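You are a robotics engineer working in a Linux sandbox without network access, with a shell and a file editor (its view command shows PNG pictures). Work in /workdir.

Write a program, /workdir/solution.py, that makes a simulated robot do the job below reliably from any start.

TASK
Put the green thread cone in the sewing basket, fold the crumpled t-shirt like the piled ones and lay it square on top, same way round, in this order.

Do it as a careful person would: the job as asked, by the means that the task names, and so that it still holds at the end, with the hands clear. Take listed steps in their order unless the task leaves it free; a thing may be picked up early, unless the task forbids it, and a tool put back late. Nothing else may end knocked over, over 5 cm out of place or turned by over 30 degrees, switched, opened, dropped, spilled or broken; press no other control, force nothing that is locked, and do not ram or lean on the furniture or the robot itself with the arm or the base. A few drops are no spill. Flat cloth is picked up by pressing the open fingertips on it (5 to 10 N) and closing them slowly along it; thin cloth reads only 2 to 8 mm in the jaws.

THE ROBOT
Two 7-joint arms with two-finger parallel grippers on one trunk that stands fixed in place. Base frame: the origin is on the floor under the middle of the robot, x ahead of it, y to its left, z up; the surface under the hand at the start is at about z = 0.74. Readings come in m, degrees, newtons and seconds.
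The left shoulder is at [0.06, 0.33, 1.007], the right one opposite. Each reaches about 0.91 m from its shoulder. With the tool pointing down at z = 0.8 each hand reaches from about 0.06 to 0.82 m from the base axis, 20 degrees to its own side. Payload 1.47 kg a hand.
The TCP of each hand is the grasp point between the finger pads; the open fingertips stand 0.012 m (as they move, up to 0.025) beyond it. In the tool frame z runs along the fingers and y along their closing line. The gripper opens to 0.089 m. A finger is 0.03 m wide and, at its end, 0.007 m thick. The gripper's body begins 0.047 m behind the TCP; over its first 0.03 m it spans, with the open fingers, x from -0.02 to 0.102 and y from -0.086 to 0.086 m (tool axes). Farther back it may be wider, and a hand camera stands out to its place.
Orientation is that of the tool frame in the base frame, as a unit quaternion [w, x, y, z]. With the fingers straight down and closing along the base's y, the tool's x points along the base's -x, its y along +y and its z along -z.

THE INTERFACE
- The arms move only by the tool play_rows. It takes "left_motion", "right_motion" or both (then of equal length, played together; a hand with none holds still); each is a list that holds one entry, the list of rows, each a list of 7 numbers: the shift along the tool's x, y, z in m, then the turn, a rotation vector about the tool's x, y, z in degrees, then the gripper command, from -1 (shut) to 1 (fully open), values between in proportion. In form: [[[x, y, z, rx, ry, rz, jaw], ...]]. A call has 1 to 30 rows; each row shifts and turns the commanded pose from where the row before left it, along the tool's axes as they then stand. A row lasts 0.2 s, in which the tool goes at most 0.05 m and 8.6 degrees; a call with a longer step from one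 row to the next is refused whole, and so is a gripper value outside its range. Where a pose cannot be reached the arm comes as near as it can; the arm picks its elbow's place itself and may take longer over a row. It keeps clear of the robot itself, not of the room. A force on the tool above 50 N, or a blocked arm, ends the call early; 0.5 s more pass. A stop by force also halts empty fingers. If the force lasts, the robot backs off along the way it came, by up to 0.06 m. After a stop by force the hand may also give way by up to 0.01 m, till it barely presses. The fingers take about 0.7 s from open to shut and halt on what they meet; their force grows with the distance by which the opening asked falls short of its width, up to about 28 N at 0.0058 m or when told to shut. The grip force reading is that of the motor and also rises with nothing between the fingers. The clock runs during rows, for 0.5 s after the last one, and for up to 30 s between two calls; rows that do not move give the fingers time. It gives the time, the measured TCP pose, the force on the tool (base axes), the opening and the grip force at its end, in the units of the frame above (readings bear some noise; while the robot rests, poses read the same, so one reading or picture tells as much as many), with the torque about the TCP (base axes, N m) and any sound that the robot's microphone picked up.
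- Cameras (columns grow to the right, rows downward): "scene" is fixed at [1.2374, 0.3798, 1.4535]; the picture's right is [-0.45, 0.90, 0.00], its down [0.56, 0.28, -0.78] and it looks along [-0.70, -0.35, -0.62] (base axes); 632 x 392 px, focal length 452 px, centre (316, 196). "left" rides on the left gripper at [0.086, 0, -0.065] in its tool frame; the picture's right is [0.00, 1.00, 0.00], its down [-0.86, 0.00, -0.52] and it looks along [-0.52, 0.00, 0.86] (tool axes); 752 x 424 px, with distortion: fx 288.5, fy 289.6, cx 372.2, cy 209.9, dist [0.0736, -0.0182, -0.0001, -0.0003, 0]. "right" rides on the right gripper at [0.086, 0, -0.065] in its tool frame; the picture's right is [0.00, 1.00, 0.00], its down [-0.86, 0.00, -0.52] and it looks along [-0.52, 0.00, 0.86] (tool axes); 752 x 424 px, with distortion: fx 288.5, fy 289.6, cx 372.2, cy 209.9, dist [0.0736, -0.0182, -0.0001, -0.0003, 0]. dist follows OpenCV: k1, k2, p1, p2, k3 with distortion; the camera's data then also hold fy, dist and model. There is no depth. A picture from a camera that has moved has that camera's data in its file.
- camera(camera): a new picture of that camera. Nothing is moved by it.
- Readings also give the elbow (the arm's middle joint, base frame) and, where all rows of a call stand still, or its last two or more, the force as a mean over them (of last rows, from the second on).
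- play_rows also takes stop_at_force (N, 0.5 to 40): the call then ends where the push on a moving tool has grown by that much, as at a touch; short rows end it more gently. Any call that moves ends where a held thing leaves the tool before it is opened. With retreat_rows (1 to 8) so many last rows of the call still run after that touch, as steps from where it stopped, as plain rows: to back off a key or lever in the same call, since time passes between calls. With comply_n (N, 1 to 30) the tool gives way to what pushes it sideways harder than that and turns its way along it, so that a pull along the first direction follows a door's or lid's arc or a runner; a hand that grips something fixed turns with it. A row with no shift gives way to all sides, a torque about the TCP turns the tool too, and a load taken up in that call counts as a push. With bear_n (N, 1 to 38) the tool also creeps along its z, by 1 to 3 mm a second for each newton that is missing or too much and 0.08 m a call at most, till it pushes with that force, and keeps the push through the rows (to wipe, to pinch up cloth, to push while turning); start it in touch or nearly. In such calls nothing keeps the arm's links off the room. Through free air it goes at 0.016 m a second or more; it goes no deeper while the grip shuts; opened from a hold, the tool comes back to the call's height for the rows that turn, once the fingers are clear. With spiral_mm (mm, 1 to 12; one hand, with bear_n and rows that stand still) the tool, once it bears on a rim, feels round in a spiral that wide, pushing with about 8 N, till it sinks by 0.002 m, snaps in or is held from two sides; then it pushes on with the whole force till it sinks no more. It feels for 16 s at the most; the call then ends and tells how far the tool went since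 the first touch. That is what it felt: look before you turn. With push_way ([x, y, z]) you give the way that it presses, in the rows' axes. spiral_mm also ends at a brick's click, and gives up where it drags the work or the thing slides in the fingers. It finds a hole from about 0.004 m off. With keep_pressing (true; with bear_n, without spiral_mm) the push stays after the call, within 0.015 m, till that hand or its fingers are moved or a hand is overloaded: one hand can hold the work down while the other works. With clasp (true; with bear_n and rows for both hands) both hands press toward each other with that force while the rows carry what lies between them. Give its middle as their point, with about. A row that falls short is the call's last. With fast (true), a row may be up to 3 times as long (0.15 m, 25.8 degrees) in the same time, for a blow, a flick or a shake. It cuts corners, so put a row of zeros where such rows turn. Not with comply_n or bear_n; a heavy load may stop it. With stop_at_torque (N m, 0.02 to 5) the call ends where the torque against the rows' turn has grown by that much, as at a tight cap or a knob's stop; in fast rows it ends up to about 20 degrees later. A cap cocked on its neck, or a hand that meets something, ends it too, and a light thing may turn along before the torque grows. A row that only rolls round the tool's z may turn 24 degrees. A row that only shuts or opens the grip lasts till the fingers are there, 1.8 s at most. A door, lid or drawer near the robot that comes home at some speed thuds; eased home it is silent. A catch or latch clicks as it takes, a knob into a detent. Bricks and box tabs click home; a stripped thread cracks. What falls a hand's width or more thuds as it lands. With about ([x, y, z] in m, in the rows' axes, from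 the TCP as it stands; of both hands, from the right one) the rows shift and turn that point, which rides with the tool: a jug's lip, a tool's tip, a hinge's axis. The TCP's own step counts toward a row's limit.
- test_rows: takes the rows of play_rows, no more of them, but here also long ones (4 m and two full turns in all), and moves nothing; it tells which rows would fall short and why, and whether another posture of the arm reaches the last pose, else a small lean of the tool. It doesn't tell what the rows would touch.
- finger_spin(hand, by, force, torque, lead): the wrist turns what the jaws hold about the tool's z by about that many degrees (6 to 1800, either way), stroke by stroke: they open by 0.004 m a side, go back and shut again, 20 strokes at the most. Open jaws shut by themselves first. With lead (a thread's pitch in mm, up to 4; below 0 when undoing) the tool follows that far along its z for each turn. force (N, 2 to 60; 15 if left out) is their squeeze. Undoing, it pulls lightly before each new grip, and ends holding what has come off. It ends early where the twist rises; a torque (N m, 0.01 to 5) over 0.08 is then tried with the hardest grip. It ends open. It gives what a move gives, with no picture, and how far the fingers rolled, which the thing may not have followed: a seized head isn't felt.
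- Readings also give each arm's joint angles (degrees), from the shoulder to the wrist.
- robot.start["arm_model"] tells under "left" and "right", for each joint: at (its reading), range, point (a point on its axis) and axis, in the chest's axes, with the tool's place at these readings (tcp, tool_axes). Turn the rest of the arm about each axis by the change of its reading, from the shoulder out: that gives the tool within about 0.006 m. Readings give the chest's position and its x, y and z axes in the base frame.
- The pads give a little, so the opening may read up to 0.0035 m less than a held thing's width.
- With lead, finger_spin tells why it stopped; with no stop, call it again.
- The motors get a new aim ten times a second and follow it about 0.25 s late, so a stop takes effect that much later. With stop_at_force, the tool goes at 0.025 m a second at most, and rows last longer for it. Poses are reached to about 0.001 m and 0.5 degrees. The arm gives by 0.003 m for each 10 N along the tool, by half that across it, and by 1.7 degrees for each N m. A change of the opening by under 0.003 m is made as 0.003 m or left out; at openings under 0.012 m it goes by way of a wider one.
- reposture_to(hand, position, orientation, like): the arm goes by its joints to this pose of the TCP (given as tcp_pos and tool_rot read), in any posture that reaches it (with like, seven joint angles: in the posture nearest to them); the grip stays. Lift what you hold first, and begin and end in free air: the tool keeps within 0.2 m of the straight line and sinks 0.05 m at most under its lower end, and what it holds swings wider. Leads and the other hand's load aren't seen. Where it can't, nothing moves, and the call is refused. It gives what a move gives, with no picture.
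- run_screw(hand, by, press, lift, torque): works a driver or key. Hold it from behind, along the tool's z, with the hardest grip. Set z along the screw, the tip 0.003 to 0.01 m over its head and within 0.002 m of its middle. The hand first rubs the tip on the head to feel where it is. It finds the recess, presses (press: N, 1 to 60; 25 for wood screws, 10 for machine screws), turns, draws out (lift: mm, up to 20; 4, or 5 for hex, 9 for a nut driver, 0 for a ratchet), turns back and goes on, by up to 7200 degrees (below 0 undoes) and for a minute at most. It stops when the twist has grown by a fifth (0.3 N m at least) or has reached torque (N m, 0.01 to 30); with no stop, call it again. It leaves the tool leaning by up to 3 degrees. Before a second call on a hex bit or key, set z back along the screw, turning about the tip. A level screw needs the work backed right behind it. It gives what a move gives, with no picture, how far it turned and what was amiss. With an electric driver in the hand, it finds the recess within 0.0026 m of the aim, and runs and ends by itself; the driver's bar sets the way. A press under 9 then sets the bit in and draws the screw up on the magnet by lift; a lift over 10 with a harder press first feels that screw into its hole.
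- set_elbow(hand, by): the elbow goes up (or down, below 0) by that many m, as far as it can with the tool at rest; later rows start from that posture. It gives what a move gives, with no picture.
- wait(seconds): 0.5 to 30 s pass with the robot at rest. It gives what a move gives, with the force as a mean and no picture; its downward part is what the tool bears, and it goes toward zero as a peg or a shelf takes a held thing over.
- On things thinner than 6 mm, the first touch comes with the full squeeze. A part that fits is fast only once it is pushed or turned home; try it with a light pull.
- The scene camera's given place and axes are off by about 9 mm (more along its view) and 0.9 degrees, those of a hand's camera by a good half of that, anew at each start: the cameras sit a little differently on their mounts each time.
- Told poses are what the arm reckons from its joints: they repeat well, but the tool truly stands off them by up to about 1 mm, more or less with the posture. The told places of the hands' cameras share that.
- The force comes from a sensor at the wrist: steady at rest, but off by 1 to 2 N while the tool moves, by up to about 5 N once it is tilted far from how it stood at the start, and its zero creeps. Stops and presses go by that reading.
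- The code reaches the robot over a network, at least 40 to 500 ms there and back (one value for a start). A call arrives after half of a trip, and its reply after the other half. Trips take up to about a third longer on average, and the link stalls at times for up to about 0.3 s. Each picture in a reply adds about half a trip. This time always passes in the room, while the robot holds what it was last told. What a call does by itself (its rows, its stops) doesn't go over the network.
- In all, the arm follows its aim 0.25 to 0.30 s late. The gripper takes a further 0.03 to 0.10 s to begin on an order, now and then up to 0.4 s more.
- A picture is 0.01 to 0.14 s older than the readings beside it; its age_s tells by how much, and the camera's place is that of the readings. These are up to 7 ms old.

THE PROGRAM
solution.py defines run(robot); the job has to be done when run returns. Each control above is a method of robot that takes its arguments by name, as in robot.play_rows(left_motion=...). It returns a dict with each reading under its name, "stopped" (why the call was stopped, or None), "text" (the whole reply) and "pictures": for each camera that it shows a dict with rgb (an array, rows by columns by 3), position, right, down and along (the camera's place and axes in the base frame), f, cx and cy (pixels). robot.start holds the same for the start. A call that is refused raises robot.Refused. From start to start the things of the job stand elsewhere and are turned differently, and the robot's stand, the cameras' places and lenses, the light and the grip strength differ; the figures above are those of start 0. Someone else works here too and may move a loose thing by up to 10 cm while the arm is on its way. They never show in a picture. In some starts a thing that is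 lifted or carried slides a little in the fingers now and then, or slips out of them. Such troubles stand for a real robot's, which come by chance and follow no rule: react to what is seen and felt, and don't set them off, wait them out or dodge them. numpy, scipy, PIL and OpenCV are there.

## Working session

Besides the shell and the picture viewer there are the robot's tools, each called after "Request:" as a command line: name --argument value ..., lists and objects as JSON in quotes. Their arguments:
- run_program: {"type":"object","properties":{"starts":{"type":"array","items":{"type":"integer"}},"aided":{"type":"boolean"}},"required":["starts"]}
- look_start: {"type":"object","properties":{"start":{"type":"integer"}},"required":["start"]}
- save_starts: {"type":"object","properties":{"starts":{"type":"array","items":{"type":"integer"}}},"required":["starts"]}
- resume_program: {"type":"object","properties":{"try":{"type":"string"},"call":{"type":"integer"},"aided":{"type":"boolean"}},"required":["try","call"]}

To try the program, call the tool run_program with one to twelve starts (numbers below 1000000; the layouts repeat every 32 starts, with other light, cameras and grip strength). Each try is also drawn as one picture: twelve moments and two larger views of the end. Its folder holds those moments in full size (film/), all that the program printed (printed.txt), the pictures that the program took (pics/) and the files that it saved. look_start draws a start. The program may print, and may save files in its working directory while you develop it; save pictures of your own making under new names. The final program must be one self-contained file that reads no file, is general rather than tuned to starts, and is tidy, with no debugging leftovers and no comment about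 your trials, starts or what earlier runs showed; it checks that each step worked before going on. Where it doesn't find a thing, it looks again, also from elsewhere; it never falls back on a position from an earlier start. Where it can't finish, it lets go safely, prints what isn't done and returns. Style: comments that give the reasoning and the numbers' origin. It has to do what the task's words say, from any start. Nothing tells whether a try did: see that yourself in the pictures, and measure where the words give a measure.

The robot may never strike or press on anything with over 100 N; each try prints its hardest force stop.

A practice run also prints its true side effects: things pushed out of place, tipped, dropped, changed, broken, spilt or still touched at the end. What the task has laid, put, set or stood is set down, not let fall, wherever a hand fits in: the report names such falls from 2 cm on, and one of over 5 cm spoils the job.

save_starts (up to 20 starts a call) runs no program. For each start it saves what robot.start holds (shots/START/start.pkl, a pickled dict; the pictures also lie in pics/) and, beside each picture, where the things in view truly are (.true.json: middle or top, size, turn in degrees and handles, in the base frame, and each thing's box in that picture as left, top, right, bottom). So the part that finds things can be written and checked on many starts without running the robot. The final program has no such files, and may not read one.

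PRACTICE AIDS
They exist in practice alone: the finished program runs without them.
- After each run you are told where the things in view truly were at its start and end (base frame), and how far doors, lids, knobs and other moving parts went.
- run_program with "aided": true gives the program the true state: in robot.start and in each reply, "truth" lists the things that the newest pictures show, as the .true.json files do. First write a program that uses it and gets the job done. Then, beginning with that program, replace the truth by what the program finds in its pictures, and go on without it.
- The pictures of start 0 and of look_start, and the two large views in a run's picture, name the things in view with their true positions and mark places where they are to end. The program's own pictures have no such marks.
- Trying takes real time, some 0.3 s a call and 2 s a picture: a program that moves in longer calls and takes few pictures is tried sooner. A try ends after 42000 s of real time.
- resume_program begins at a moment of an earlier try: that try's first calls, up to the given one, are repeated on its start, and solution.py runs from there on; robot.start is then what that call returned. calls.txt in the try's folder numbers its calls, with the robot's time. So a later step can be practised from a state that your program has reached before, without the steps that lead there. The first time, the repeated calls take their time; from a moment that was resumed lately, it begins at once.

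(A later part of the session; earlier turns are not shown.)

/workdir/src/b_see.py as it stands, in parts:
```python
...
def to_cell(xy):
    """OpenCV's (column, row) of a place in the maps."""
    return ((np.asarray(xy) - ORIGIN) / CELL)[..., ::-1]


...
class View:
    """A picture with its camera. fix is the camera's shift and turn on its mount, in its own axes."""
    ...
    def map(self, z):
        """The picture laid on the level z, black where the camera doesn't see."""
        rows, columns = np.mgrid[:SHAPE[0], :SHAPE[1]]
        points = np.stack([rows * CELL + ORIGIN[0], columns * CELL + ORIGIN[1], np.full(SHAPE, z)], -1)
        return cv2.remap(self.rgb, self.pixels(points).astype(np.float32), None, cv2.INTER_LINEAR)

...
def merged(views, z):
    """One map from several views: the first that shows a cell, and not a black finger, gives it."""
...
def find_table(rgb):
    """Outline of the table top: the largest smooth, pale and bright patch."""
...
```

```bash
cd /workdir && ls && ls runs | tail -8 && cat src/a_core.py
```

```text
dev
pics
runs
shots
solution.py
src
start0
008_start17
008_start23
008_start7
008_start9
009_start0
009_start16
009_start22
009_start26
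"""Put the thread cone in the basket, then spread, fold and pile the t-shirt."""
import itertools

import cv2
import numpy as np
from scipy.optimize import least_squares
from scipy.spatial.transform import Rotation

HANDS = ("left", "right")
SIDE = {"left": 1.0, "right": -1.0}
OTHER = {"left": "right", "right": "left"}
SHOULDER = {h: np.array([0.06, 0.33 * SIDE[h], 1.007]) for h in HANDS}
OPEN = 0.089          # widest opening of the jaws
TIP = 0.025           # fingertips beyond the TCP at openings under about 0.05 m
# The arm, from robot.start["arm_model"]: the wrist centre lies 0.247 m behind
# the TCP and 0.076 m to the side of the tool's axis. Stretched out it is
# 0.649 m from the shoulder, folded up 0.14 m; a margin is kept at both ends.
WRIST_BACK, WRIST_SIDE, SPAN_MIN, SPAN_MAX = 0.247, 0.076, 0.21, 0.625


class Trouble(Exception):
    """A step did not work out; the caller may look again and retry."""


# ------------------------------------------------------------------ geometry

def unit(v):
    v = np.asarray(v, float)
    return v / max(np.linalg.norm(v), 1e-9)


def perp(v):
    """v turned a quarter turn to the left."""
    return np.array([-v[1], v[0]])


def heading(v):
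    return np.degrees(np.arctan2(v[1], v[0]))


def direction(degrees):
    return np.array([np.cos(np.radians(degrees)), np.sin(np.radians(degrees))])


def dist(a, b):
    return float(np.linalg.norm(np.subtract(a, b)))


def wrap(degrees):
    return (degrees + 180.0) % 360.0 - 180.0


# A pose is seven numbers: the point between the fingertips (x, y, z), the lean
# of the fingers from straight down toward +x and +y and the yaw (degrees), and
# the opening. At yaw 180 the jaws close along y and the camera is on the far
# side; that is also the middle of the last joint's range.
XY, Z, LEAN, YAW, GAP = slice(0, 2), 2, slice(3, 5), 5, 6


def pose(xy, z, yaw, lean=(0.0, 0.0), gap=0.0):
    return np.array([xy[0], xy[1], z, lean[0], lean[1], yaw, gap], float)


def changed(s, xy=None, z=None, yaw=None, lean=None, gap=None):
    s = s.copy()
    for part, value in ((XY, xy), (Z, z), (YAW, yaw), (LEAN, lean), (GAP, gap)):
        if value is not None:
            s[part] = value
    return s


def tilt(lean):
    return cv2.Rodrigues(np.radians([lean[1], -lean[0], 0.0]))[0]


def axes(s):
    """The tool's axes as columns."""
    c, n = direction(s[YAW])
    return tilt(s[LEAN]) @ np.array([[-c, -n, 0.0], [-n, c, 0.0], [0.0, 0.0, -1.0]])


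def tcp(s):
    return s[:3] - TIP * axes(s)[:, 2]


def backed(s, by):
    """The pose drawn back along the fingers."""
    s = s.copy()
    s[:3] -= by * axes(s)[:, 2]
    return s


def azimuth(hand, s):
    """The way that the arm points, seen from above."""
    return heading((backed(s, WRIST_BACK)[:3] - SHOULDER[hand])[:2])


def span(hand, s):
    """Distance from the shoulder to the wrist centre."""
    along = axes(s)[:, 2]
    w = s[:3] - (TIP + WRIST_BACK) * along - SHOULDER[hand]
    ahead = w @ along
    return float(np.hypot(ahead, np.linalg.norm(w - ahead * along) - WRIST_SIDE))


def reachable(hand, s):
    return SPAN_MIN <= span(hand, s) <= SPAN_MAX


def within_reach(hand, s):
    """The pose, its fingers leant away from (or toward) the shoulder as far as the reach asks."""
    out = unit(s[XY] - SHOULDER[hand][:2])
    sign = 1.0 if span(hand, s) > SPAN_MAX else -1.0
    for extra in np.arange(0.0, 80.0, 2.0):
        t = changed(s, lean=s[LEAN] + sign * extra * out)
        if reachable(hand, t):
            return t
    raise Trouble("a place is out of the %s arm's reach" % hand)


def yaw_strain(hand, s):
    """Roughly the last joint's angle; it ends at 175 degrees either way."""
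    return abs(s[YAW] - 180.0 - azimuth(hand, s))


def yaws_closing_along(hand, xy, way):
    """The yaws, nearest to the middle of the range first, at which the jaws close along way."""
    middle = 180.0 + heading(np.asarray(xy) - SHOULDER[hand][:2])
    first = middle + wrap(2 * (heading(way) - 90.0 - middle)) / 2
    second = first + (180.0 if first < middle else -180.0)
    return [yaw for yaw in (first, second) if abs(yaw - middle) < 155.0]


def finger_drop(s):
    """How far the lowest corner of a finger (0.03 m wide, 0.007 m thick) is under the pose's point."""
    R = axes(s)
    return 0.015 * abs(R[2, 0]) + (s[GAP] / 2 + 0.007) * abs(R[2, 1])


def hand_points(s):
    """Corners of the gripper's body and of its camera, from the data sheet."""
    half = 0.05 + s[GAP] * 0.4
    corners = [(x, y, -0.047) for x in (-0.02, 0.03) for y in (-half, half)]
    corners += [(0.102, y, z) for y in (-0.022, 0.022) for z in (-0.047, -0.085)]
    return tcp(s) + np.array(corners) @ axes(s).T


def hand_gap(a, b):
    """Free space between two hands, each taken as a chain of balls."""
    balls = np.array([(0, 0, 0.01, 0.022), (0, 0, -0.03, 0.03), (0, 0.04, -0.07, 0.032), (0, -0.04, -0.07, 0.032),
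                      (0.085, 0, -0.068, 0.03), (0.06, 0, -0.12, 0.025), (0, 0, -0.12, 0.055),
                      (0, 0, -0.18, 0.055), (0, 0, -0.25, 0.065)])
    pa, pb = (tcp(s) + balls[:, :3] @ axes(s).T for s in (a, b))
    apart = np.linalg.norm(pa[:, None] - pb[None], axis=2)
    return float((apart - balls[:, 3][:, None] - balls[:, 3][None]).min())


# -------------------------------------------------------------------- motion

class Arms:
    """Moves the hands through poses and keeps track of what was commanded."""

    def __init__(self, robot):
        self.robot = robot
        self.reading = robot.start
        self.at = {}
        for hand in HANDS:
            self.at[hand] = self.measured(hand, self.width(hand) if self.width(hand) > 0.012 else 0.0)

    def width(self, hand):
        return self.reading[hand + "_gripper_width"]

    def force(self, hand):
        return np.array(self.reading[hand + "_force"], float)

    def holds(self, hand):
        """Empty jaws read 0.0000 m when shut, the thinnest hold of cloth 0.0015 m."""
        return self.at[hand][GAP] == 0.0 and self.width(hand) > 0.0006

    def measured(self, hand, gap):
        w, x, y, z = self.reading[hand + "_tool_rot"]
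        R = Rotation.from_quat([x, y, z, w]).as_matrix()
        along = R[:, 2]
        lean = unit(along[:2]) * np.degrees(np.arctan2(np.hypot(*along[:2]), -along[2]))
        tip = np.array(self.reading[hand + "_tcp_pos"]) + TIP * along
        s = pose(tip, tip[2], heading(-(tilt(lean).T @ R)[:2, 0]), lean, gap)
        # Of the yaws that differ by whole turns, the last joint tells the true one.
        near = 180.0 + azimuth(hand, s) + SIDE[hand] * self.reading[hand + "_joint angles"][6]
        s[YAW] = near + wrap(s[YAW] - near)
        return s

    def picture(self, camera):
        self.reading = self.robot.camera(camera=camera)
        return dict(self.reading["pictures"][camera])

    def steps(self, paths, step, turn):
        """Poses for each row; both hands pass their waypoints together."""
        rows = {h: [self.at[h]] for h in paths}
        for goals in zip(*paths.values()):
            moves = {h: goal - rows[h][-1] for h, goal in zip(paths, goals)}
            count = 1
            for move in moves.values():
                angle = np.hypot(np.linalg.norm(move[LEAN]), move[YAW]) + 0.3 * np.linalg.norm(move[LEAN])
                length = np.linalg.norm(move[:3]) + TIP * np.radians(np.linalg.norm(move[LEAN]))
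                count = max(count, int(np.ceil(max(length / step, angle / turn) - 1e-6)))
            for hand, move in moves.items():
                first = rows[hand][-1]
                rows[hand] += [first + move * k / count for k in range(1, count + 1)]
        return rows

    @staticmethod
    def encode(poses):
        rows = []
        for a, b in zip(poses, poses[1:]):
            R = axes(a)
            spin = np.degrees(Rotation.from_matrix(R.T @ axes(b)).as_rotvec())
            jaw = np.clip(2 * b[GAP] / OPEN - 1, -1, 1)
            rows.append([float(v) for v in (*(R.T @ (tcp(b) - tcp(a))), *spin, jaw)])
        return [rows]

    def feasible(self, **paths):
        """Whether the hands stay apart on these paths and the robot finds no fault with them."""
        rows = self.steps(paths, 0.05, 20.0)
        count = len(next(iter(rows.values())))
        both = [rows.get(h, [self.at[h]] * count) for h in HANDS]
        if min(hand_gap(a, b) for a, b in list(zip(*both))[1:]) < 0.008:
            return False
        rows = self.steps(paths, 0.3, 45.0)
        try:
            reply = self.robot.test_rows(**{h + "_motion": self.encode(r[:31]) for h, r in rows.items()})
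        except self.robot.Refused:
            return False
        return "short" not in reply["text"]

    def move(self, step=0.045, turn=8.0, touch=None, **paths):
        """Play the paths. With touch (N) a contact ends the move, and True is returned."""
        rows = self.steps(paths, step, turn)
        count = len(next(iter(rows.values()))) - 1
        options = {"stop_at_force": touch} if touch else {}
        for first in range(0, count, 30):
            part = {h: r[first:first + 31] for h, r in rows.items()}
            self.reading = self.robot.play_rows(**{h + "_motion": self.encode(r) for h, r in part.items()}, **options)
            stopped = self.reading["stopped"]
            short = "out of reach" in self.reading["text"]
            for hand, poses in part.items():
                gap = poses[-1][GAP]
                if stopped or short:
                    gap = min(poses, key=lambda s: dist(tcp(s), self.reading[hand + "_tcp_pos"]))[GAP]
                self.at[hand] = self.measured(hand, gap) if stopped or short else poses[-1]
            if stopped and touch and "as much as was asked" in stopped:
                return True
            if stopped:
                raise Trouble(stopped)
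            if short and any(dist(self.at[h][:3], p[-1][:3]) > 0.008 for h, p in part.items()):
                raise Trouble("an arm fell short of its goal")
        return False

    def reset(self, hand, s):
        """Go to a pose by the joints, into the plain posture: elbow up, wrist untwisted."""
        x, y, z, w = Rotation.from_matrix(axes(s)).as_quat()
        like = [-SIDE[hand] * azimuth(hand, s), -10.0, 0.0, 115.0, 0.0, 70.0,
                SIDE[hand] * (s[YAW] - 180.0 - azimuth(hand, s))]
        self.reading = self.robot.reposture_to(hand=hand, position=[float(v) for v in tcp(s)],
                                               orientation=[float(v) for v in (w, x, y, z)],
                                               like=[float(v) for v in like])
        gap = self.at[hand][GAP]
        self.at[hand] = self.measured(hand, gap) if self.reading["stopped"] else changed(s, gap=gap)
```

```bash
cd /workdir && cat src/b_see.py && cat dev/aid.py && cat dev/t6.py && cat dev/show.py
```

```text
# -------------------------------------------------------------------- seeing

CELL = 0.002          # side of a cell in the maps of the table; about a pixel from 0.55 m up
ORIGIN = np.array([0.08, -1.05])
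SHAPE = (560, 1050)   # cells along x and along y: everything that the arms can get near

# Hue (degrees), least saturation and least brightness (of 255). In pictures
# under all lights the shirts had hue 31-45 and saturation over 165, the table
# saturation under 90.
YELLOW, BLUE, GREEN, RED = (28, 56, 128, 45), (192, 225, 95, 50), (95, 165, 80, 22), (-15, 22, 125, 110)


def to_cell(xy):
    """OpenCV's (column, row) of a place in the maps."""
    return ((np.asarray(xy) - ORIGIN) / CELL)[..., ::-1]


def to_place(cell):
    return np.asarray(cell, float)[..., ::-1] * CELL + ORIGIN


def filled(*polygons):
    mask = np.zeros(SHAPE, np.uint8)
    for polygon in polygons:
        cv2.fillPoly(mask, [np.round(to_cell(polygon) * 8).astype(np.int32)], 1, shift=3)
    return mask > 0


def morph(mask, operation, radius):
    size = 2 * int(round(radius / CELL)) + 1
    disc = cv2.getStructuringElement(cv2.MORPH_ELLIPSE, (size, size))
    return cv2.morphologyEx(mask.astype(np.uint8), operation, disc) > 0


def outlines(mask, least_area):
    """Outer outlines in the base frame, the largest first, each running anticlockwise seen from above."""
    found = cv2.findContours(mask.astype(np.uint8), cv2.RETR_EXTERNAL, cv2.CHAIN_APPROX_NONE)[0]
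    found = [to_place(c[:, 0]) for c in found if cv2.contourArea(c) * CELL ** 2 >= least_area]
    found = [c if cv2.contourArea(c.astype(np.float32), True) > 0 else c[::-1] for c in found]
    return sorted(found, key=area, reverse=True)


def area(polygon):
    return cv2.contourArea(np.asarray(polygon, np.float32))


def middle(polygon):
    m = cv2.moments(np.asarray(polygon, np.float32))
    return np.array([m["m10"], m["m01"]]) / m["m00"]


def depth_in(polygon, xy):
    """Distance from a place to the polygon's edge; below zero outside."""
    return cv2.pointPolygonTest(np.asarray(polygon, np.float32), (float(xy[0]), float(xy[1])), True)


def box_around(polygon):
    """Middle, way of the long side, length and width of the smallest box round a polygon."""
    centre, (a, b), angle = cv2.minAreaRect(np.asarray(polygon, np.float32) * 1000)
    way = direction(angle if a >= b else angle + 90)
    return np.array(centre) / 1000, way, max(a, b) / 1000, min(a, b) / 1000


def rectangle(centre, way, length, width):
    return np.array([centre + i * way * length / 2 + j * perp(way) * width / 2
                     for i, j in ((1, 1), (-1, 1), (-1, -1), (1, -1))])


def coloured(rgb, colour):
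    low, high, saturation, brightness = colour
    hsv = cv2.cvtColor(rgb, cv2.COLOR_RGB2HSV_FULL)
    hue = (hsv[..., 0] * (360 / 256) - low) % 360
    return (hue <= high - low) & (hsv[..., 1] >= saturation) & (hsv[..., 2] >= brightness)


class View:
    """A picture with its camera. fix is the camera's shift and turn on its mount, in its own axes."""

    def __init__(self, picture, fix=np.zeros(6)):
        self.picture = picture
        self.rgb = cv2.GaussianBlur(np.ascontiguousarray(picture["rgb"]), (0, 0), 0.7)
        self.K = np.array([[picture["f"], 0, picture["cx"]], [0, picture.get("fy", picture["f"]), picture["cy"]],
                           [0, 0, 1.0]])
        self.lens = np.array(picture.get("dist", np.zeros(5)), float)
        self.mount(fix)

    def mount(self, fix):
        told = np.array([self.picture[k] for k in ("right", "down", "along")], float).T
        self.position = np.array(self.picture["position"], float) + told @ fix[:3]
        self.axes = told @ cv2.Rodrigues(np.array(fix[3:], float))[0]

    def pixels(self, points):
        local = (np.asarray(points, float) - self.position) @ self.axes
        ahead = local[..., 2]
        x, y = (local[..., i] / np.maximum(ahead, 1e-3) for i in (0, 1))
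        r2 = x * x + y * y
        k1, k2, p1, p2, k3 = self.lens
        gain = 1 + r2 * (k1 + r2 * (k2 + r2 * k3))
        u = self.K[0, 0] * (x * gain + 2 * p1 * x * y + p2 * (r2 + 2 * x * x)) + self.K[0, 2]
        v = self.K[1, 1] * (y * gain + p1 * (r2 + 2 * y * y) + 2 * p2 * x * y) + self.K[1, 2]
        # Far outside the picture the lens formula folds back on itself.
        return np.where((r2 < 3.0)[..., None], np.stack([u, v], -1), -1000.0)

    def rays(self, pixels):
        flat = cv2.undistortPoints(np.asarray(pixels, float).reshape(-1, 1, 2), self.K, self.lens)[:, 0]
        return np.c_[flat, np.ones(len(flat))] @ self.axes.T

    def places(self, pixels, z):
        """Where the pixels' rays meet the level z."""
        rays = self.rays(pixels)
        return self.position[:2] + rays[:, :2] * ((z - self.position[2]) / np.minimum(rays[:, 2:], -1e-3))

    def map(self, z):
        """The picture laid on the level z, black where the camera doesn't see."""
        rows, columns = np.mgrid[:SHAPE[0], :SHAPE[1]]
        points = np.stack([rows * CELL + ORIGIN[0], columns * CELL + ORIGIN[1], np.full(SHAPE, z)], -1)
        return cv2.remap(self.rgb, self.pixels(points).astype(np.float32), None, cv2.INTER_LINEAR)

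    def blobs(self, colour, least):
        """The pixels of each patch of a colour."""
        count, labels, stats, _ = cv2.connectedComponentsWithStats(coloured(self.rgb, colour).astype(np.uint8))
        return [np.argwhere(labels == k)[:, ::-1].astype(float) for k in range(1, count) if stats[k, 4] >= least]

    def spot(self, colour, near, within):
        """The middle pixel of the largest patch of a colour within so many m of a point, or None."""
        aim = self.pixels(near)
        reach = within * self.K[0, 0] / dist(near, self.position)
        close = [b for b in self.blobs(colour, 8) if dist(b.mean(0), aim) < reach]
        return max(close, key=len).mean(0) if close else None


def merged(views, z):
    """One map from several views: the first that shows a cell, and not a black finger, gives it."""
    result = np.zeros(SHAPE + (3,), np.uint8)
    for view in reversed(views):
        rgb = view.map(z)
        dark = (rgb.max(2) < 70) & ~coloured(rgb, GREEN)
        take = ~morph(dark, cv2.MORPH_DILATE, 0.006) | (result.max(2) == 0)
        result[take] = rgb[take]
    return result


def find_table(rgb):
    """Outline of the table top: the largest smooth, pale and bright patch."""
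    hsv = cv2.cvtColor(rgb, cv2.COLOR_RGB2HSV_FULL)
    things = morph(coloured(rgb, YELLOW) | coloured(rgb, BLUE), cv2.MORPH_OPEN, 0.02)
    ring = morph(things, cv2.MORPH_DILATE, 0.07) & (hsv[..., 1] < 105) & (hsv[..., 2] > 110)
    if ring.sum() < 100:
        return None
    level = np.median(hsv[..., 2][ring])
    grey = hsv[..., 2].astype(np.float32)
    rough = cv2.blur(np.abs(grey - cv2.blur(grey, (5, 5))), (3, 3))
    top = morph((hsv[..., 1] < 110) & (grey > 0.72 * level) & (rough < 0.035 * level), cv2.MORPH_OPEN, 0.012)
    found = outlines(top, 0.1)
    return cv2.convexHull(found[0].astype(np.float32))[:, 0].astype(float) if found else None


# ---- development only
import pickle, time, sys
STARTS = {0: [0.4229, 0.1881, 1.0064], 1: [0.4008, 0.2316, 1.0875], 2: [0.4634, 0.3403, 1.0649], 3: [0.429, 0.1727, 1.0275], 4: [0.4471, 0.1191, 1.02], 5: [0.4415, 0.1383, 1.0484], 6: [0.3639, 0.1447, 1.1001], 7: [0.4097, 0.2157, 1.0776], 8: [0.3759, 0.2706, 1.0668], 9: [0.4031, 0.2278, 1.0805], 10: [0.4786, 0.3463, 1.0396], 11: [0.4926, 0.4005, 1.0634], 12: [0.4458, 0.1242, 1.0285], 13: [0.395, 0.2418, 1.1045], 14: [0.4441, 0.1297, 0.9952], 15: [0.4159, 0.2031, 1.0649], 16: [0.4027, 0.2282, 1.038], 17: [0.4164, 0.2017, 1.0438], 18: [0.446, 0.1243, 0.9993], 19: [0.5328, 0.0913, 1.0197], 20: [0.4339, 0.1612, 1.0258], 21: [0.4484, 0.1149, 1.0575], 22: [0.4597, 0.053, 1.0097], 23: [0.4797, 0.3523, 1.0806], 24: [0.3678, 0.1334, 1.0809], 25: [0.4547, 0.0861, 1.0265], 26: [0.5057, 0.4333, 1.0519], 27: [0.4327, 0.3914, 1.0019], 28: [0.4342, 0.1582, 1.0634], 29: [0.3712, 0.2766, 1.0846], 30: [0.3953, 0.3588, 1.061], 31: [0.458, 0.4666, 1.1038]}
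def which(robot):
    return min(STARTS, key=lambda s: np.linalg.norm(np.array(STARTS[s]) - robot.start['left_tcp_pos']))
_log = open('log.txt', 'a')
def log(*a):
    print(*a, file=_log, flush=True)
class Spy:
    def __init__(self, robot):
        self.r = robot; self.start = robot.start; self.Refused = robot.Refused; self.truth = robot.start.get('truth'); self.n = 0; self.k = 0
    def __getattr__(self, name):
        f = getattr(self.r, name)
        def call(**k):
            t0 = time.time(); self.n += 1
            try:
                r = f(**k)
            except self.r.Refused as e:
                log(self.n, name, 'REFUSED', e); raise
            if r.get('truth'): self.truth = r['truth']
            fr = sys._getframe(1)
            while fr.f_code.co_name in ('move', 'picture', 'feasible', 'reset', 'view', '<dictcomp>', '<listcomp>', '<genexpr>'): fr = fr.f_back
            tag = '%d %s %s:%d' % (self.n, name[:4], fr.f_code.co_name, fr.f_lineno)
            if name == 'test_rows':
                log(tag, r['text'][:300].replace('\n', ' | '))
            elif name == 'camera':
                self.k += 1
                fn = '%03d_%s' % (self.n, fr.f_code.co_name)
                pickle.dump((r['pictures'][k['camera']], self.truth, {a: b for a, b in r.items() if a != 'pictures'}), open(fn + '.pkl', 'wb'))
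                log(tag, k['camera'], [(t['own_corners'], t['neck'], t['lies_open']) for t in self.truth or [] if t['name'] == 'yellow t-shirt'])
            else:
                hs = [h for h in HANDS if h + '_motion' in k or k.get('hand') == h]
                log(tag, 't=%.1f r=%.0f' % (r['time'], time.time() - t0), *['%s%s F%s w%.4f j%s' % (h[0], np.round(r[h + '_tcp_pos'], 3), np.round(r[h + '_force'], 1), r[h + '_gripper_width'], np.round(r[h + '_joint angles']).astype(int)) for h in hs],
                    *['\n   !! ' + l[:200] for l in r['text'].splitlines() if 'out of reach' in l or 'stopped' in l or 'sound' in l or 'heard' in l])
            return r
        return call
    def thing(self, name):
        return [t for t in self.truth if t['name'] == name]
    def corners(self):
        return np.array(self.thing('yellow t-shirt')[0]['own_corners'])
def run(robot):
    robot = Spy(robot)
    a = Arms(robot)
    log(a.at)
    for h in HANDS:
        a.reset(h, pose((0.45, 0.24 * SIDE[h] - 0.04), 1.2, 180, (22, 0)))
    a.move(**{h: [changed(a.at[h], gap=OPEN)] for h in HANDS})
    a.picture('left'); a.picture('right')
    a.move(**{h: [within_reach(h, changed(a.at[h], xy=(0.58, 0.16 * SIDE[h] - 0.1)))] for h in HANDS})
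    a.picture('left'); a.picture('right')
    log(a.feasible(left=[pose((0.95, 0), 0.9, 180)]))
    log(a.feasible(left=[pose((0.5, 0.2), 0.9, 180)]))
    log(robot.r.test_rows(left_motion=a.encode([a.at['left'], pose((0.5, -0.2), 1.2, 180)])))
import sys,cv2,glob,numpy as np,pickle,os
# usage: show.py cols scale items...   item = png path or pkl path
cols=int(sys.argv[1]); sc=float(sys.argv[2]); ims=[]
for f in sys.argv[3:]:
    im=pickle.load(open(f,'rb'))[0]['rgb'][:,:,::-1].copy() if f.endswith('pkl') else cv2.imread(f)
    W,H=int(752*sc),int(424*sc)
    k=min(W/im.shape[1],H/im.shape[0]); im=cv2.resize(im,None,fx=k,fy=k,interpolation=cv2.INTER_AREA if k<1 else cv2.INTER_CUBIC)
    c=np.zeros((H,W,3),np.uint8); c[:im.shape[0],:im.shape[1]]=im[:H,:W]
    t=f.replace('runs/','').replace('/pics','').rsplit('.',1)[0]
    cv2.putText(c,t,(3,13),0,0.45,(0,0,0),3);cv2.putText(c,t,(3,13),0,0.45,(255,255,255),1); ims.append(c)
while len(ims)%cols: ims.append(np.zeros_like(ims[0]))
cv2.imwrite('/workdir/dev/v.png',np.vstack([np.hstack(ims[i:i+cols]) for i in range(0,len(ims),cols)]))
```

```bash
cd /workdir && ls runs/009_start0 && cut -c1-700 runs/009_start0/log.txt | head -60
```

```text
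004_run.pkl
005_run.pkl
007_run.pkl
008_run.pkl
calls.txt
film
film.png
log.txt
pics
printed.txt
solution.py
{'left': array([ 0.42285   ,  0.1881    ,  0.98140005, -0.11459152,  0.        ,
        0.        ,  0.0888    ]), 'right': array([ 0.3342, -0.6216,  0.99  ,  0.    ,  0.    ,  0.    ,  0.0888])}
1 repo run:472 t=4.3 r=3 l[0.441 0.2   1.223] F[ 0.2  0.2 -0.3] w0.0888 j[ 22 -26   2 107  -8  79  23]
2 repo run:472 t=7.6 r=2 r[ 0.44  -0.28   1.224] F[ 0.2 -0.1  0.1] w0.0888 j[  9 -30   1 110  -3  78   9]
3 play run:473 t=8.5 r=1 l[0.441 0.2   1.223] F[ 0.4  0.4 -0.1] w0.0888 j[ 22 -26   2 107  -8  79  23] r[ 0.44  -0.28   1.223] F[ 0.  -0.1  0.1] w0.0888 j[  9 -30   1 110  -3  78   9]
4 came run:474 left []
5 came run:474 right []
6 play run:475 t=10.7 r=1 l[0.57  0.06  1.224] F[ 0.  -0.2  0.4] w0.0888 j[ 25  11  10  68 -14  83  33] r[ 0.57  -0.26   1.224] F[-0.4 -0.5  0.7] w0.0888 j[ 8 -6  1 88 -4 76 10]
7 came run:476 left []
8 came run:476 right []
9 test run:477 left hand would fall short: row 1, 2 (row 1: the arm is stretched; short by 0.107 m and 4.0 degrees; no clear posture reaches the last pose from here)
False
10 test run:478 every row is in reach
True
{'stopped': None, 'text': 'left hand would fall short: row 1 (row 1: the arm is stretched; short by 0.181 m and 15.0 degrees; no clear posture reaches the last pose from here)', 'left hand would fall short': 'row 1 (row 1: the arm is stretched; short by 0.181 m and 15.0 degrees; no clear posture reaches the last pose from here)', 'pictures': {}}
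```

```bash
cd /workdir && python3 dev/show.py 4 0.55 runs/009_start{0,22,26,16}/00{4,5,7,8}_run.pkl && cat dev/t5.py | head -150
```

```text
SG = {'left': 1, 'right': -1}
def unit(v):
    v = np.asarray(v, float); return v / np.linalg.norm(v)

def look(b, x, y, name):
    b.go(right=[([min(x + 0.07, 0.68), y, 1.2], O(180, 22, 5), 1)], left=[([0.4, 0.4, 1.05], O(180))])
    return keep(b, 'right', name)

def stretch(b, far):
    pl, pr = b.pos('left'), b.pos('right')
    u = unit(pl - pr)
    b.go(left=[(pl + u * far,)], right=[(pr - u * far,)], step=0.005, opt=dict(stop_at_force=2.5))
    return np.linalg.norm(b.pos('left') - b.pos('right')) / 2

def release(b, lift=0.07, w=0.03):
    b.go(**{h: [(None, None, jaw_of(w)), (b.pos(h) - b.rot(h)[:, 2] * lift,), (at(b.pos(h) - b.rot(h)[:, 2] * lift, 0.93),)] for h in HANDS}, step=0.035)

def pinch(b, g, w, fixed, slow, z=0.766):
    """g: hand -> (inner finger point, inward direction, R)"""
    up = {}
    for h, (p, u, R) in g.items():
        off = -R[:, 2] * 0.025 + Z * 0.025
        c = at(p - u * w / 2, z) + off
        up[h] = [(at(c, 0.9), R, jaw_of(w)), (c + Z * 0.02,), (c + Z * 0.007,), (c,)]
        n = 5 if slow else 1
        for k in range(1, n + 1):
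            up[h].append((c + (u * (w / 2 - 0.002) * k / n if fixed else 0), None, jaw_of(w * (1 - k / n))))
        up[h] += [(), ()] if slow or fixed else []
    b.go(**up)

def flatten(b, y0, xe):
    c = corners(b)[3]
    b.home('left', [0.45, 0.4, 1.05], O(180))
    b.home('right', [0.45, -0.3, 1.05], O(180))
    b.go(left=[(at(c, 1.0),), (at(c, 0.88), O(270), jaw_of(0.04))])
    b.go(left=[(at(c, 0.80),), (at(c, 0.781),), (None, None, -1)])
    b.go(left=[(at(c, 0.9),), ([0.5, y0 - 0.1, 1.27], O(270, 25, -40)), ([0.5, y0 + 0.02, 1.1], O(270, 15, -20)), ([0.5, y0 + 0.22, 0.88], O(270))],
         right=[(), ([0.5, y0 - 0.35, 1.1], O(180, 20, 20)), (), ([0.55, y0 - 0.1, 1.1], O(180, 30, 0))])
    keep(b, 'right', 'a_tail')
    c = corners(b)[2] + [0, 0.012, 0]
    b.go(right=[(at(c, 0.88), O(90), jaw_of(0.045)), (at(c, 0.785),), (at(c, 0.767),), (None, None, -1)])
    x0 = xe + 0.38
    b.go(left=[(b.pos('left') + Z * 0.05,), ([x0, y0 + 0.19, 1.13], O(270, 20, -25))], right=[(b.pos('right') + Z * 0.12,), ([x0, y0 - 0.19, 1.13], O(90, 20, 25))])
    half = stretch(b, 0.05) - 0.005
    way = [(x0 - 0.12, 0.98, 10, 20), (xe + 0.06, 0.83, 10, 10), (xe, 0.785, 10, 10)]
    b.go(**{h: [([x, y0 + s * half, z], O(180 + 90 * s, lx, -s * ly)) for x, z, lx, ly in way] for h, s in SG.items()}, step=0.04)
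    release(b)
    look(b, xe + 0.15, y0, 'b_first')
    c = corners(b)[:2]
    c = c[np.argsort(-c[:, 1])]
    e = unit(at(c[0] - c[1], 0)); u = np.array([-e[1], e[0], 0])
    if u @ (np.array(thing(b, 'yellow t-shirt')[0]['centre']) - c[0]) < 0: u = -u
    yaw = np.degrees(np.arctan2(e[1], e[0])) + 90
    pinch(b, {h: (c[i] - s * e * 0.015 + u * 0.03, u, O(yaw + 90 * s, 10, -10 * s)) for i, (h, s) in enumerate(SG.items())}, 0.04, False, False)
    keep(b, 'right', 'c_hemgrip')
    x0 = xe + 0.44
    b.go(**{h: [(b.pos(h) + Z * 0.1 + u * 0.03,), ([x0 - 0.1, y0 + s * 0.125, 1.15], O(180 + 90 * s, 25, -s * 20)), ([x0, y0 + s * 0.125, 1.2], O(180 + 90 * s, 35, -s * 20))] for h, s in SG.items()})
    half = stretch(b, 0.03) - 0.003
    keep(b, 'scene', 'd_hang')
    way = [(x0 - 0.14, 1.04, 30, 15), (xe + 0.08, 0.84, 30, 10), (xe + 0.03, 0.785, 30, 10), (xe, 0.775, 30, 10)]
    b.go(**{h: [([x, y0 + s * half, z], O(180 + 90 * s, lx, -s * ly)) for x, z, lx, ly in way] for h, s in SG.items()}, step=0.04)
    release(b)
    look(b, xe + 0.2, y0, 'e_flat')

def frame(b):
    c = corners(b); neck = np.array(thing(b, 'yellow t-shirt')[0]['neck'])
    o = at(c[:2].mean(0), 0)
    u = unit(at(neck, 0) - o)
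    return o, u, np.array([-u[1], u[0], 0]), np.linalg.norm(at(neck, 0) - o)

def side(b, s, o, u, v, V, tag):
    c = corners(b)
    hem = c[:2][np.argmax(s * c[:2] @ v)]; tip = c[2:][np.argmax(s * c[2:] @ v)]
    far, near = ('left', 'right') if s > 0 else ('right', 'left')
    yaw = np.degrees(np.arctan2(u[1], u[0])) + 180
    take = V['take']
    pts = {far: at(tip, 0) - s * v * (take + 0.01) - u * 0.01, near: at(hem, 0) - s * v * take + u * 0.018}
    lean = {far: 20, near: 0}
    pinch(b, {h: (pts[h], -s * v, O(yaw, lean[h], 0)) for h in HANDS}, V['w'], V['fixed'], V['slow'])
    keep(b, near, tag + '_grip')
    ways = {}
    for h in HANDS:
        p = b.pos(h)
        r = s * (pts[h] - o) @ v - 0.092
        end = p + v * (s * (0.092 - r) - (p - o) @ v) + Z * 0.012
        ways[h] = []
        for a in np.radians([30, 60, 90, 120, 150, 180]):
            t = (1 - np.cos(a)) / 2
            ways[h].append((p + (end - p) * t + Z * np.sin(a) * r * 0.8, O(yaw, lean[h], s * V['end'] * a / np.pi)))
    b.go(**ways, step=0.025)
    keep(b, near, tag + '_over')
    release(b)
    look(b, o[0] + 0.2, o[1], tag + '_done')

def run(robot):
    b = Bot(robot)
    n = which(robot)
    V = {13: dict(take=0.025, w=0.035, fixed=True, slow=True, end=0, scoop=0),
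         1: dict(take=0.02, w=0.035, fixed=False, slow=False, end=0, scoop=45),
         7: dict(take=0.025, w=0.035, fixed=True, slow=False, end=30, scoop=0),
         10: dict(take=0.015, w=0.03, fixed=True, slow=True, end=30, scoop=45),
         17: dict(take=0.03, w=0.04, fixed=True, slow=True, end=30, scoop=45),
         23: dict(take=0.02, w=0.04, fixed=False, slow=False, end=30, scoop=0),
         11: dict(take=0.012, w=0.03, fixed=False, slow=False, end=0, scoop=30),
         9: dict(take=0.02, w=0.03, fixed=True, slow=True, end=0, scoop=30)}[n]
    pile, pyaw, y0 = {13: ([0.549, -0.405], -112, -0.01), 1: ([0.466, -0.429], -68, 0.0), 7: ([0.462, -0.333], -77, 0.07), 10: ([0.5, -0.4], -80, 0.03),
                      17: ([0.552, -0.363], -96, 0.06), 23: ([0.539, -0.305], -91, 0.11), 11: ([0.45, -0.304], -112, 0.11), 9: ([0.372, -0.43], -55, 0.02)}[n]
    xe = 0.31 if n not in (13, 17) else 0.39 if n == 13 else 0.34
    flatten(b, y0, xe)
    o, u, v, L = frame(b)
    print('frame', o, u, L)
    side(b, 1, o, u, v, V, 'f_left')
    side(b, -1, o, u, v, V, 'g_right')
    yaw = np.degrees(np.arctan2(u[1], u[0])) + 180
    pinch(b, {h: (o + s * v * 0.068 + u * 0.03, u, O(yaw + 90 * s, 10, -12 * s)) for h, s in SG.items()}, 0.04, V['fixed'], V['slow'], z=0.768)
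    keep(b, 'right', 'h_grip')
    r = L + 0.015 - 0.229 - 0.03
    ways = {}
    for h, s in SG.items():
        p = b.pos(h)
        end = at(o + s * v * 0.068 + u * (0.03 + 2 * r), 0.79)
        ways[h] = [(p + (end - p) * (1 - np.cos(a)) / 2 + Z * np.sin(a) * r * 0.8, O(yaw + 90 * s, 10 - 20 * a / np.pi, -12 * s)) for a in np.radians([30, 60, 90, 120, 150, 180])]
    b.go(**ways, step=0.03)
    release(b)
    look(b, o[0] + 0.25, o[1], 'i_folded')
    e = o + u * (L + 0.015 - 0.229)
    R = O(yaw - 90, V['scoop'] * u[0], V['scoop'] * u[1])
    w = 0.055
    if V['scoop']:
        low = R[:, 1] * (-1 if R[2, 1] > 0 else 1)
        tcp = lambda tip, w: tip - R[:, 2] * 0.024 - low * (w / 2 + 0.004)
        t0 = at(e - u * 0.025, 0.742)
        b.go(right=[(at(tcp(t0, w), 0.9), R, jaw_of(w)), (tcp(t0, w) + Z * 0.015,), (tcp(t0, w),)])
        b.go(right=[(tcp(t0 + u * 0.05, w),)] + [(tcp(t0 + u * 0.05, k), None, jaw_of(k)) for k in (0.04, 0.028, 0.016)] + [(None, None, -1)], step=0.015)
    else:
        pinch(b, {'right': (e + u * 0.04, u, R)}, w, False, False, z=0.77)
    keep(b, 'right', 'j_grip')
    pu = np.array([np.cos(np.radians(pyaw + 90)), np.sin(np.radians(pyaw + 90)), 0])
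    pe = at(pile, 0.782) - pu * (0.1145 - 0.015)
    Rp = lambda l: O(pyaw + 180, l * pu[0], l * pu[1])
    p = b.pos('right')
    b.go(right=[(p + Z * 0.08 + u * 0.03,), (p + Z * 0.2 + u * 0.1, O(yaw - 90, 10, 0)), (p + Z * 0.3 + u * 0.12,), (pe + pu * 0.27 + Z * 0.28, Rp(20))],
         left=[(), (), ([0.6, 0.15, 1.0], O(180, 20, -50)), ()], step=0.035)
    keep(b, 'scene', 'k_hang'); keep(b, 'left', 'k_hang2')
    b.go(right=[(pe + pu * 0.15 + Z * 0.16, Rp(30)), (pe + pu * 0.04 + Z * 0.06, Rp(50)), (pe - pu * 0.02 + Z * 0.025, Rp(60))], step=0.03)
    keep(b, 'scene', 'l_laid')
    p = b.pos('right')
    b.go(right=[(None, None, jaw_of(0.035)), (p - pu * 0.06 + Z * 0.01,), (p - pu * 0.06 + Z * 0.15,), (at(pile, 1.08) + [0.03, 0, 0], O(180, 22, 0), 1)], step=0.03)
    keep(b, 'right', 'm_end')
```

View /workdir/dev/v.png

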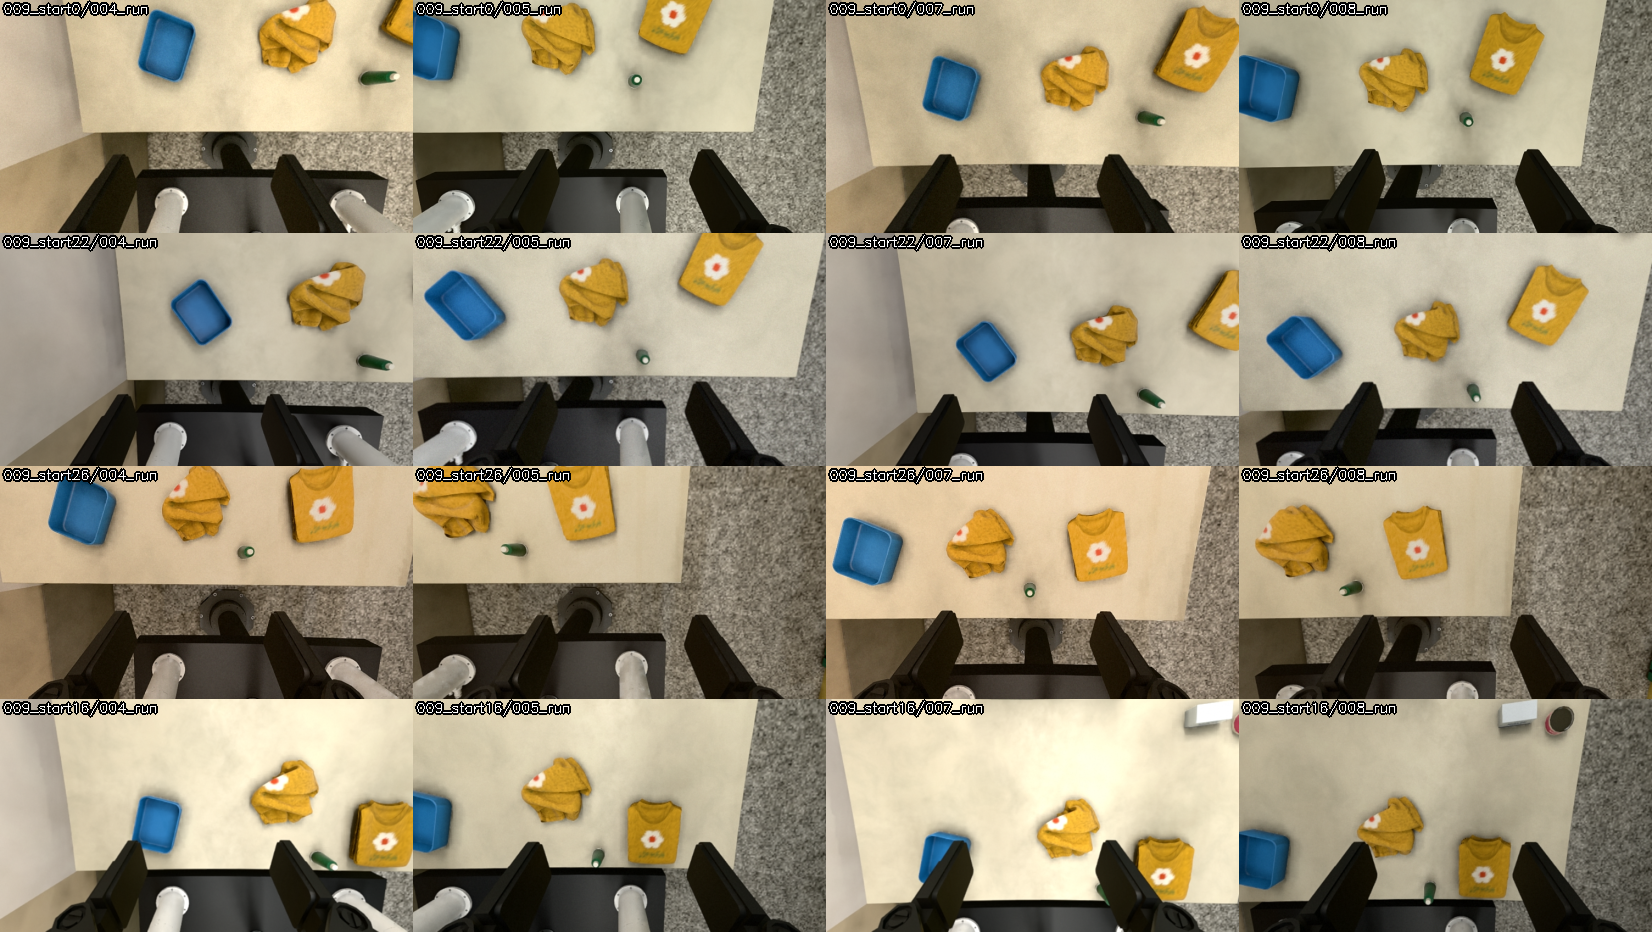

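```bash
cd /workdir && cat > dev/m1.py <<'EOF'
import sys,pickle,time
exec(open('src/a_core.py').read()+open('src/b_see.py').read())
ims=[]
for s in (0,22,26,16):
    vs=[View(pickle.load(open(f'runs/009_start{s}/{n:03d}_run.pkl','rb'))[0]) for n in (8,7,5,4)]
    t=time.time(); m=merged(vs,0.74); T=find_table(m); print(time.time()-t, T.min(0),T.max(0))
    m=m.copy(); cv2.polylines(m,[to_cell(T).astype(np.int32)],True,(255,0,0),2)
    ims.append(cv2.resize(m[::-1,::-1,::-1],None,fx=.7,fy=.7,interpolation=cv2.INTER_AREA))
cv2.imwrite('dev/v.png',np.vstack([np.hstack(ims[:2]),np.hstack(ims[2:])]))
p=pickle.load(open('runs/008_start9/b_first.pkl','rb'))
for t in p[1]: print(t)
ims=[]
import glob
for f in sorted(glob.glob('runs/008_start*/b_first.pkl'))+sorted(glob.glob('runs/007_start*/f2.pkl')):
    p=pickle.load(open(f,'rb')); m=View(p[0]).map(0.745)
    c=np.array([t for t in p[1] if t['name']=='yellow t-shirt'][0]['centre'][:2]); cc=to_cell(c).astype(int)
    m=np.pad(m,((200,200),(200,200),(0,0)))[cc[1]+50:cc[1]+350,cc[0]+30:cc[0]+370][::-1,::-1,::-1].copy()
    cv2.putText(m,f[5:],(3,13),0,0.45,(0,0,0),1); ims.append(m)
while len(ims)%4: ims.append(ims[0]*0)
cv2.imwrite('dev/v2.png',np.vstack([np.hstack(ims[i:i+4]) for i in range(0,len(ims),4)]))
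EOF
python3 dev/m1.py
```

```text
0.3997833728790283 [ 0.08  -0.764] [0.89999998 0.95200002]
0.3420584201812744 [ 0.28600001 -0.912     ] [0.90200001 0.49000001]
0.3542325496673584 [ 0.30199999 -0.50999999] [0.89999998 0.90399998]
0.34786224365234375 [ 0.208      -0.71200001] [0.89999998 0.486     ]
{'name': 'green thread cone', 'centre': [0.279, -0.182, 0.783], 'size': [0.048, 0.048, 0.086], 'yaw': 166.0, 'tilt': 0, 'foot_top_z': [0.74, 0.826]}
{'name': 'tee basket', 'top': [0.461, 0.391, 0.744], 'size': [0.132, 0.172], 'yaw': -84.0}
{'name': 'yellow t-shirt', 'centre': [0.443, -0.011, 0.746], 'corners': [[0.583, 0.144, 0.749], [0.313, 0.191, 0.755], [0.305, -0.186, 0.757], [0.478, -0.267, 0.742]], 'top_z': 0.772, 'own_corners': [[0.342, -0.138, 0.741], [0.478, -0.267, 0.742], [0.677, -0.046, 0.742], [0.338, 0.188, 0.77]], 'lies_open': 0.81, 'neck': [0.532, 0.161, 0.742]}
{'name': 'sewing basket', 'centre': [0.461, 0.391, 0.765], 'size': [0.14, 0.18, 0.05], 'yaw': -84.0, 'tilt': 0, 'foot_top_z': [0.74, 0.79]}
```

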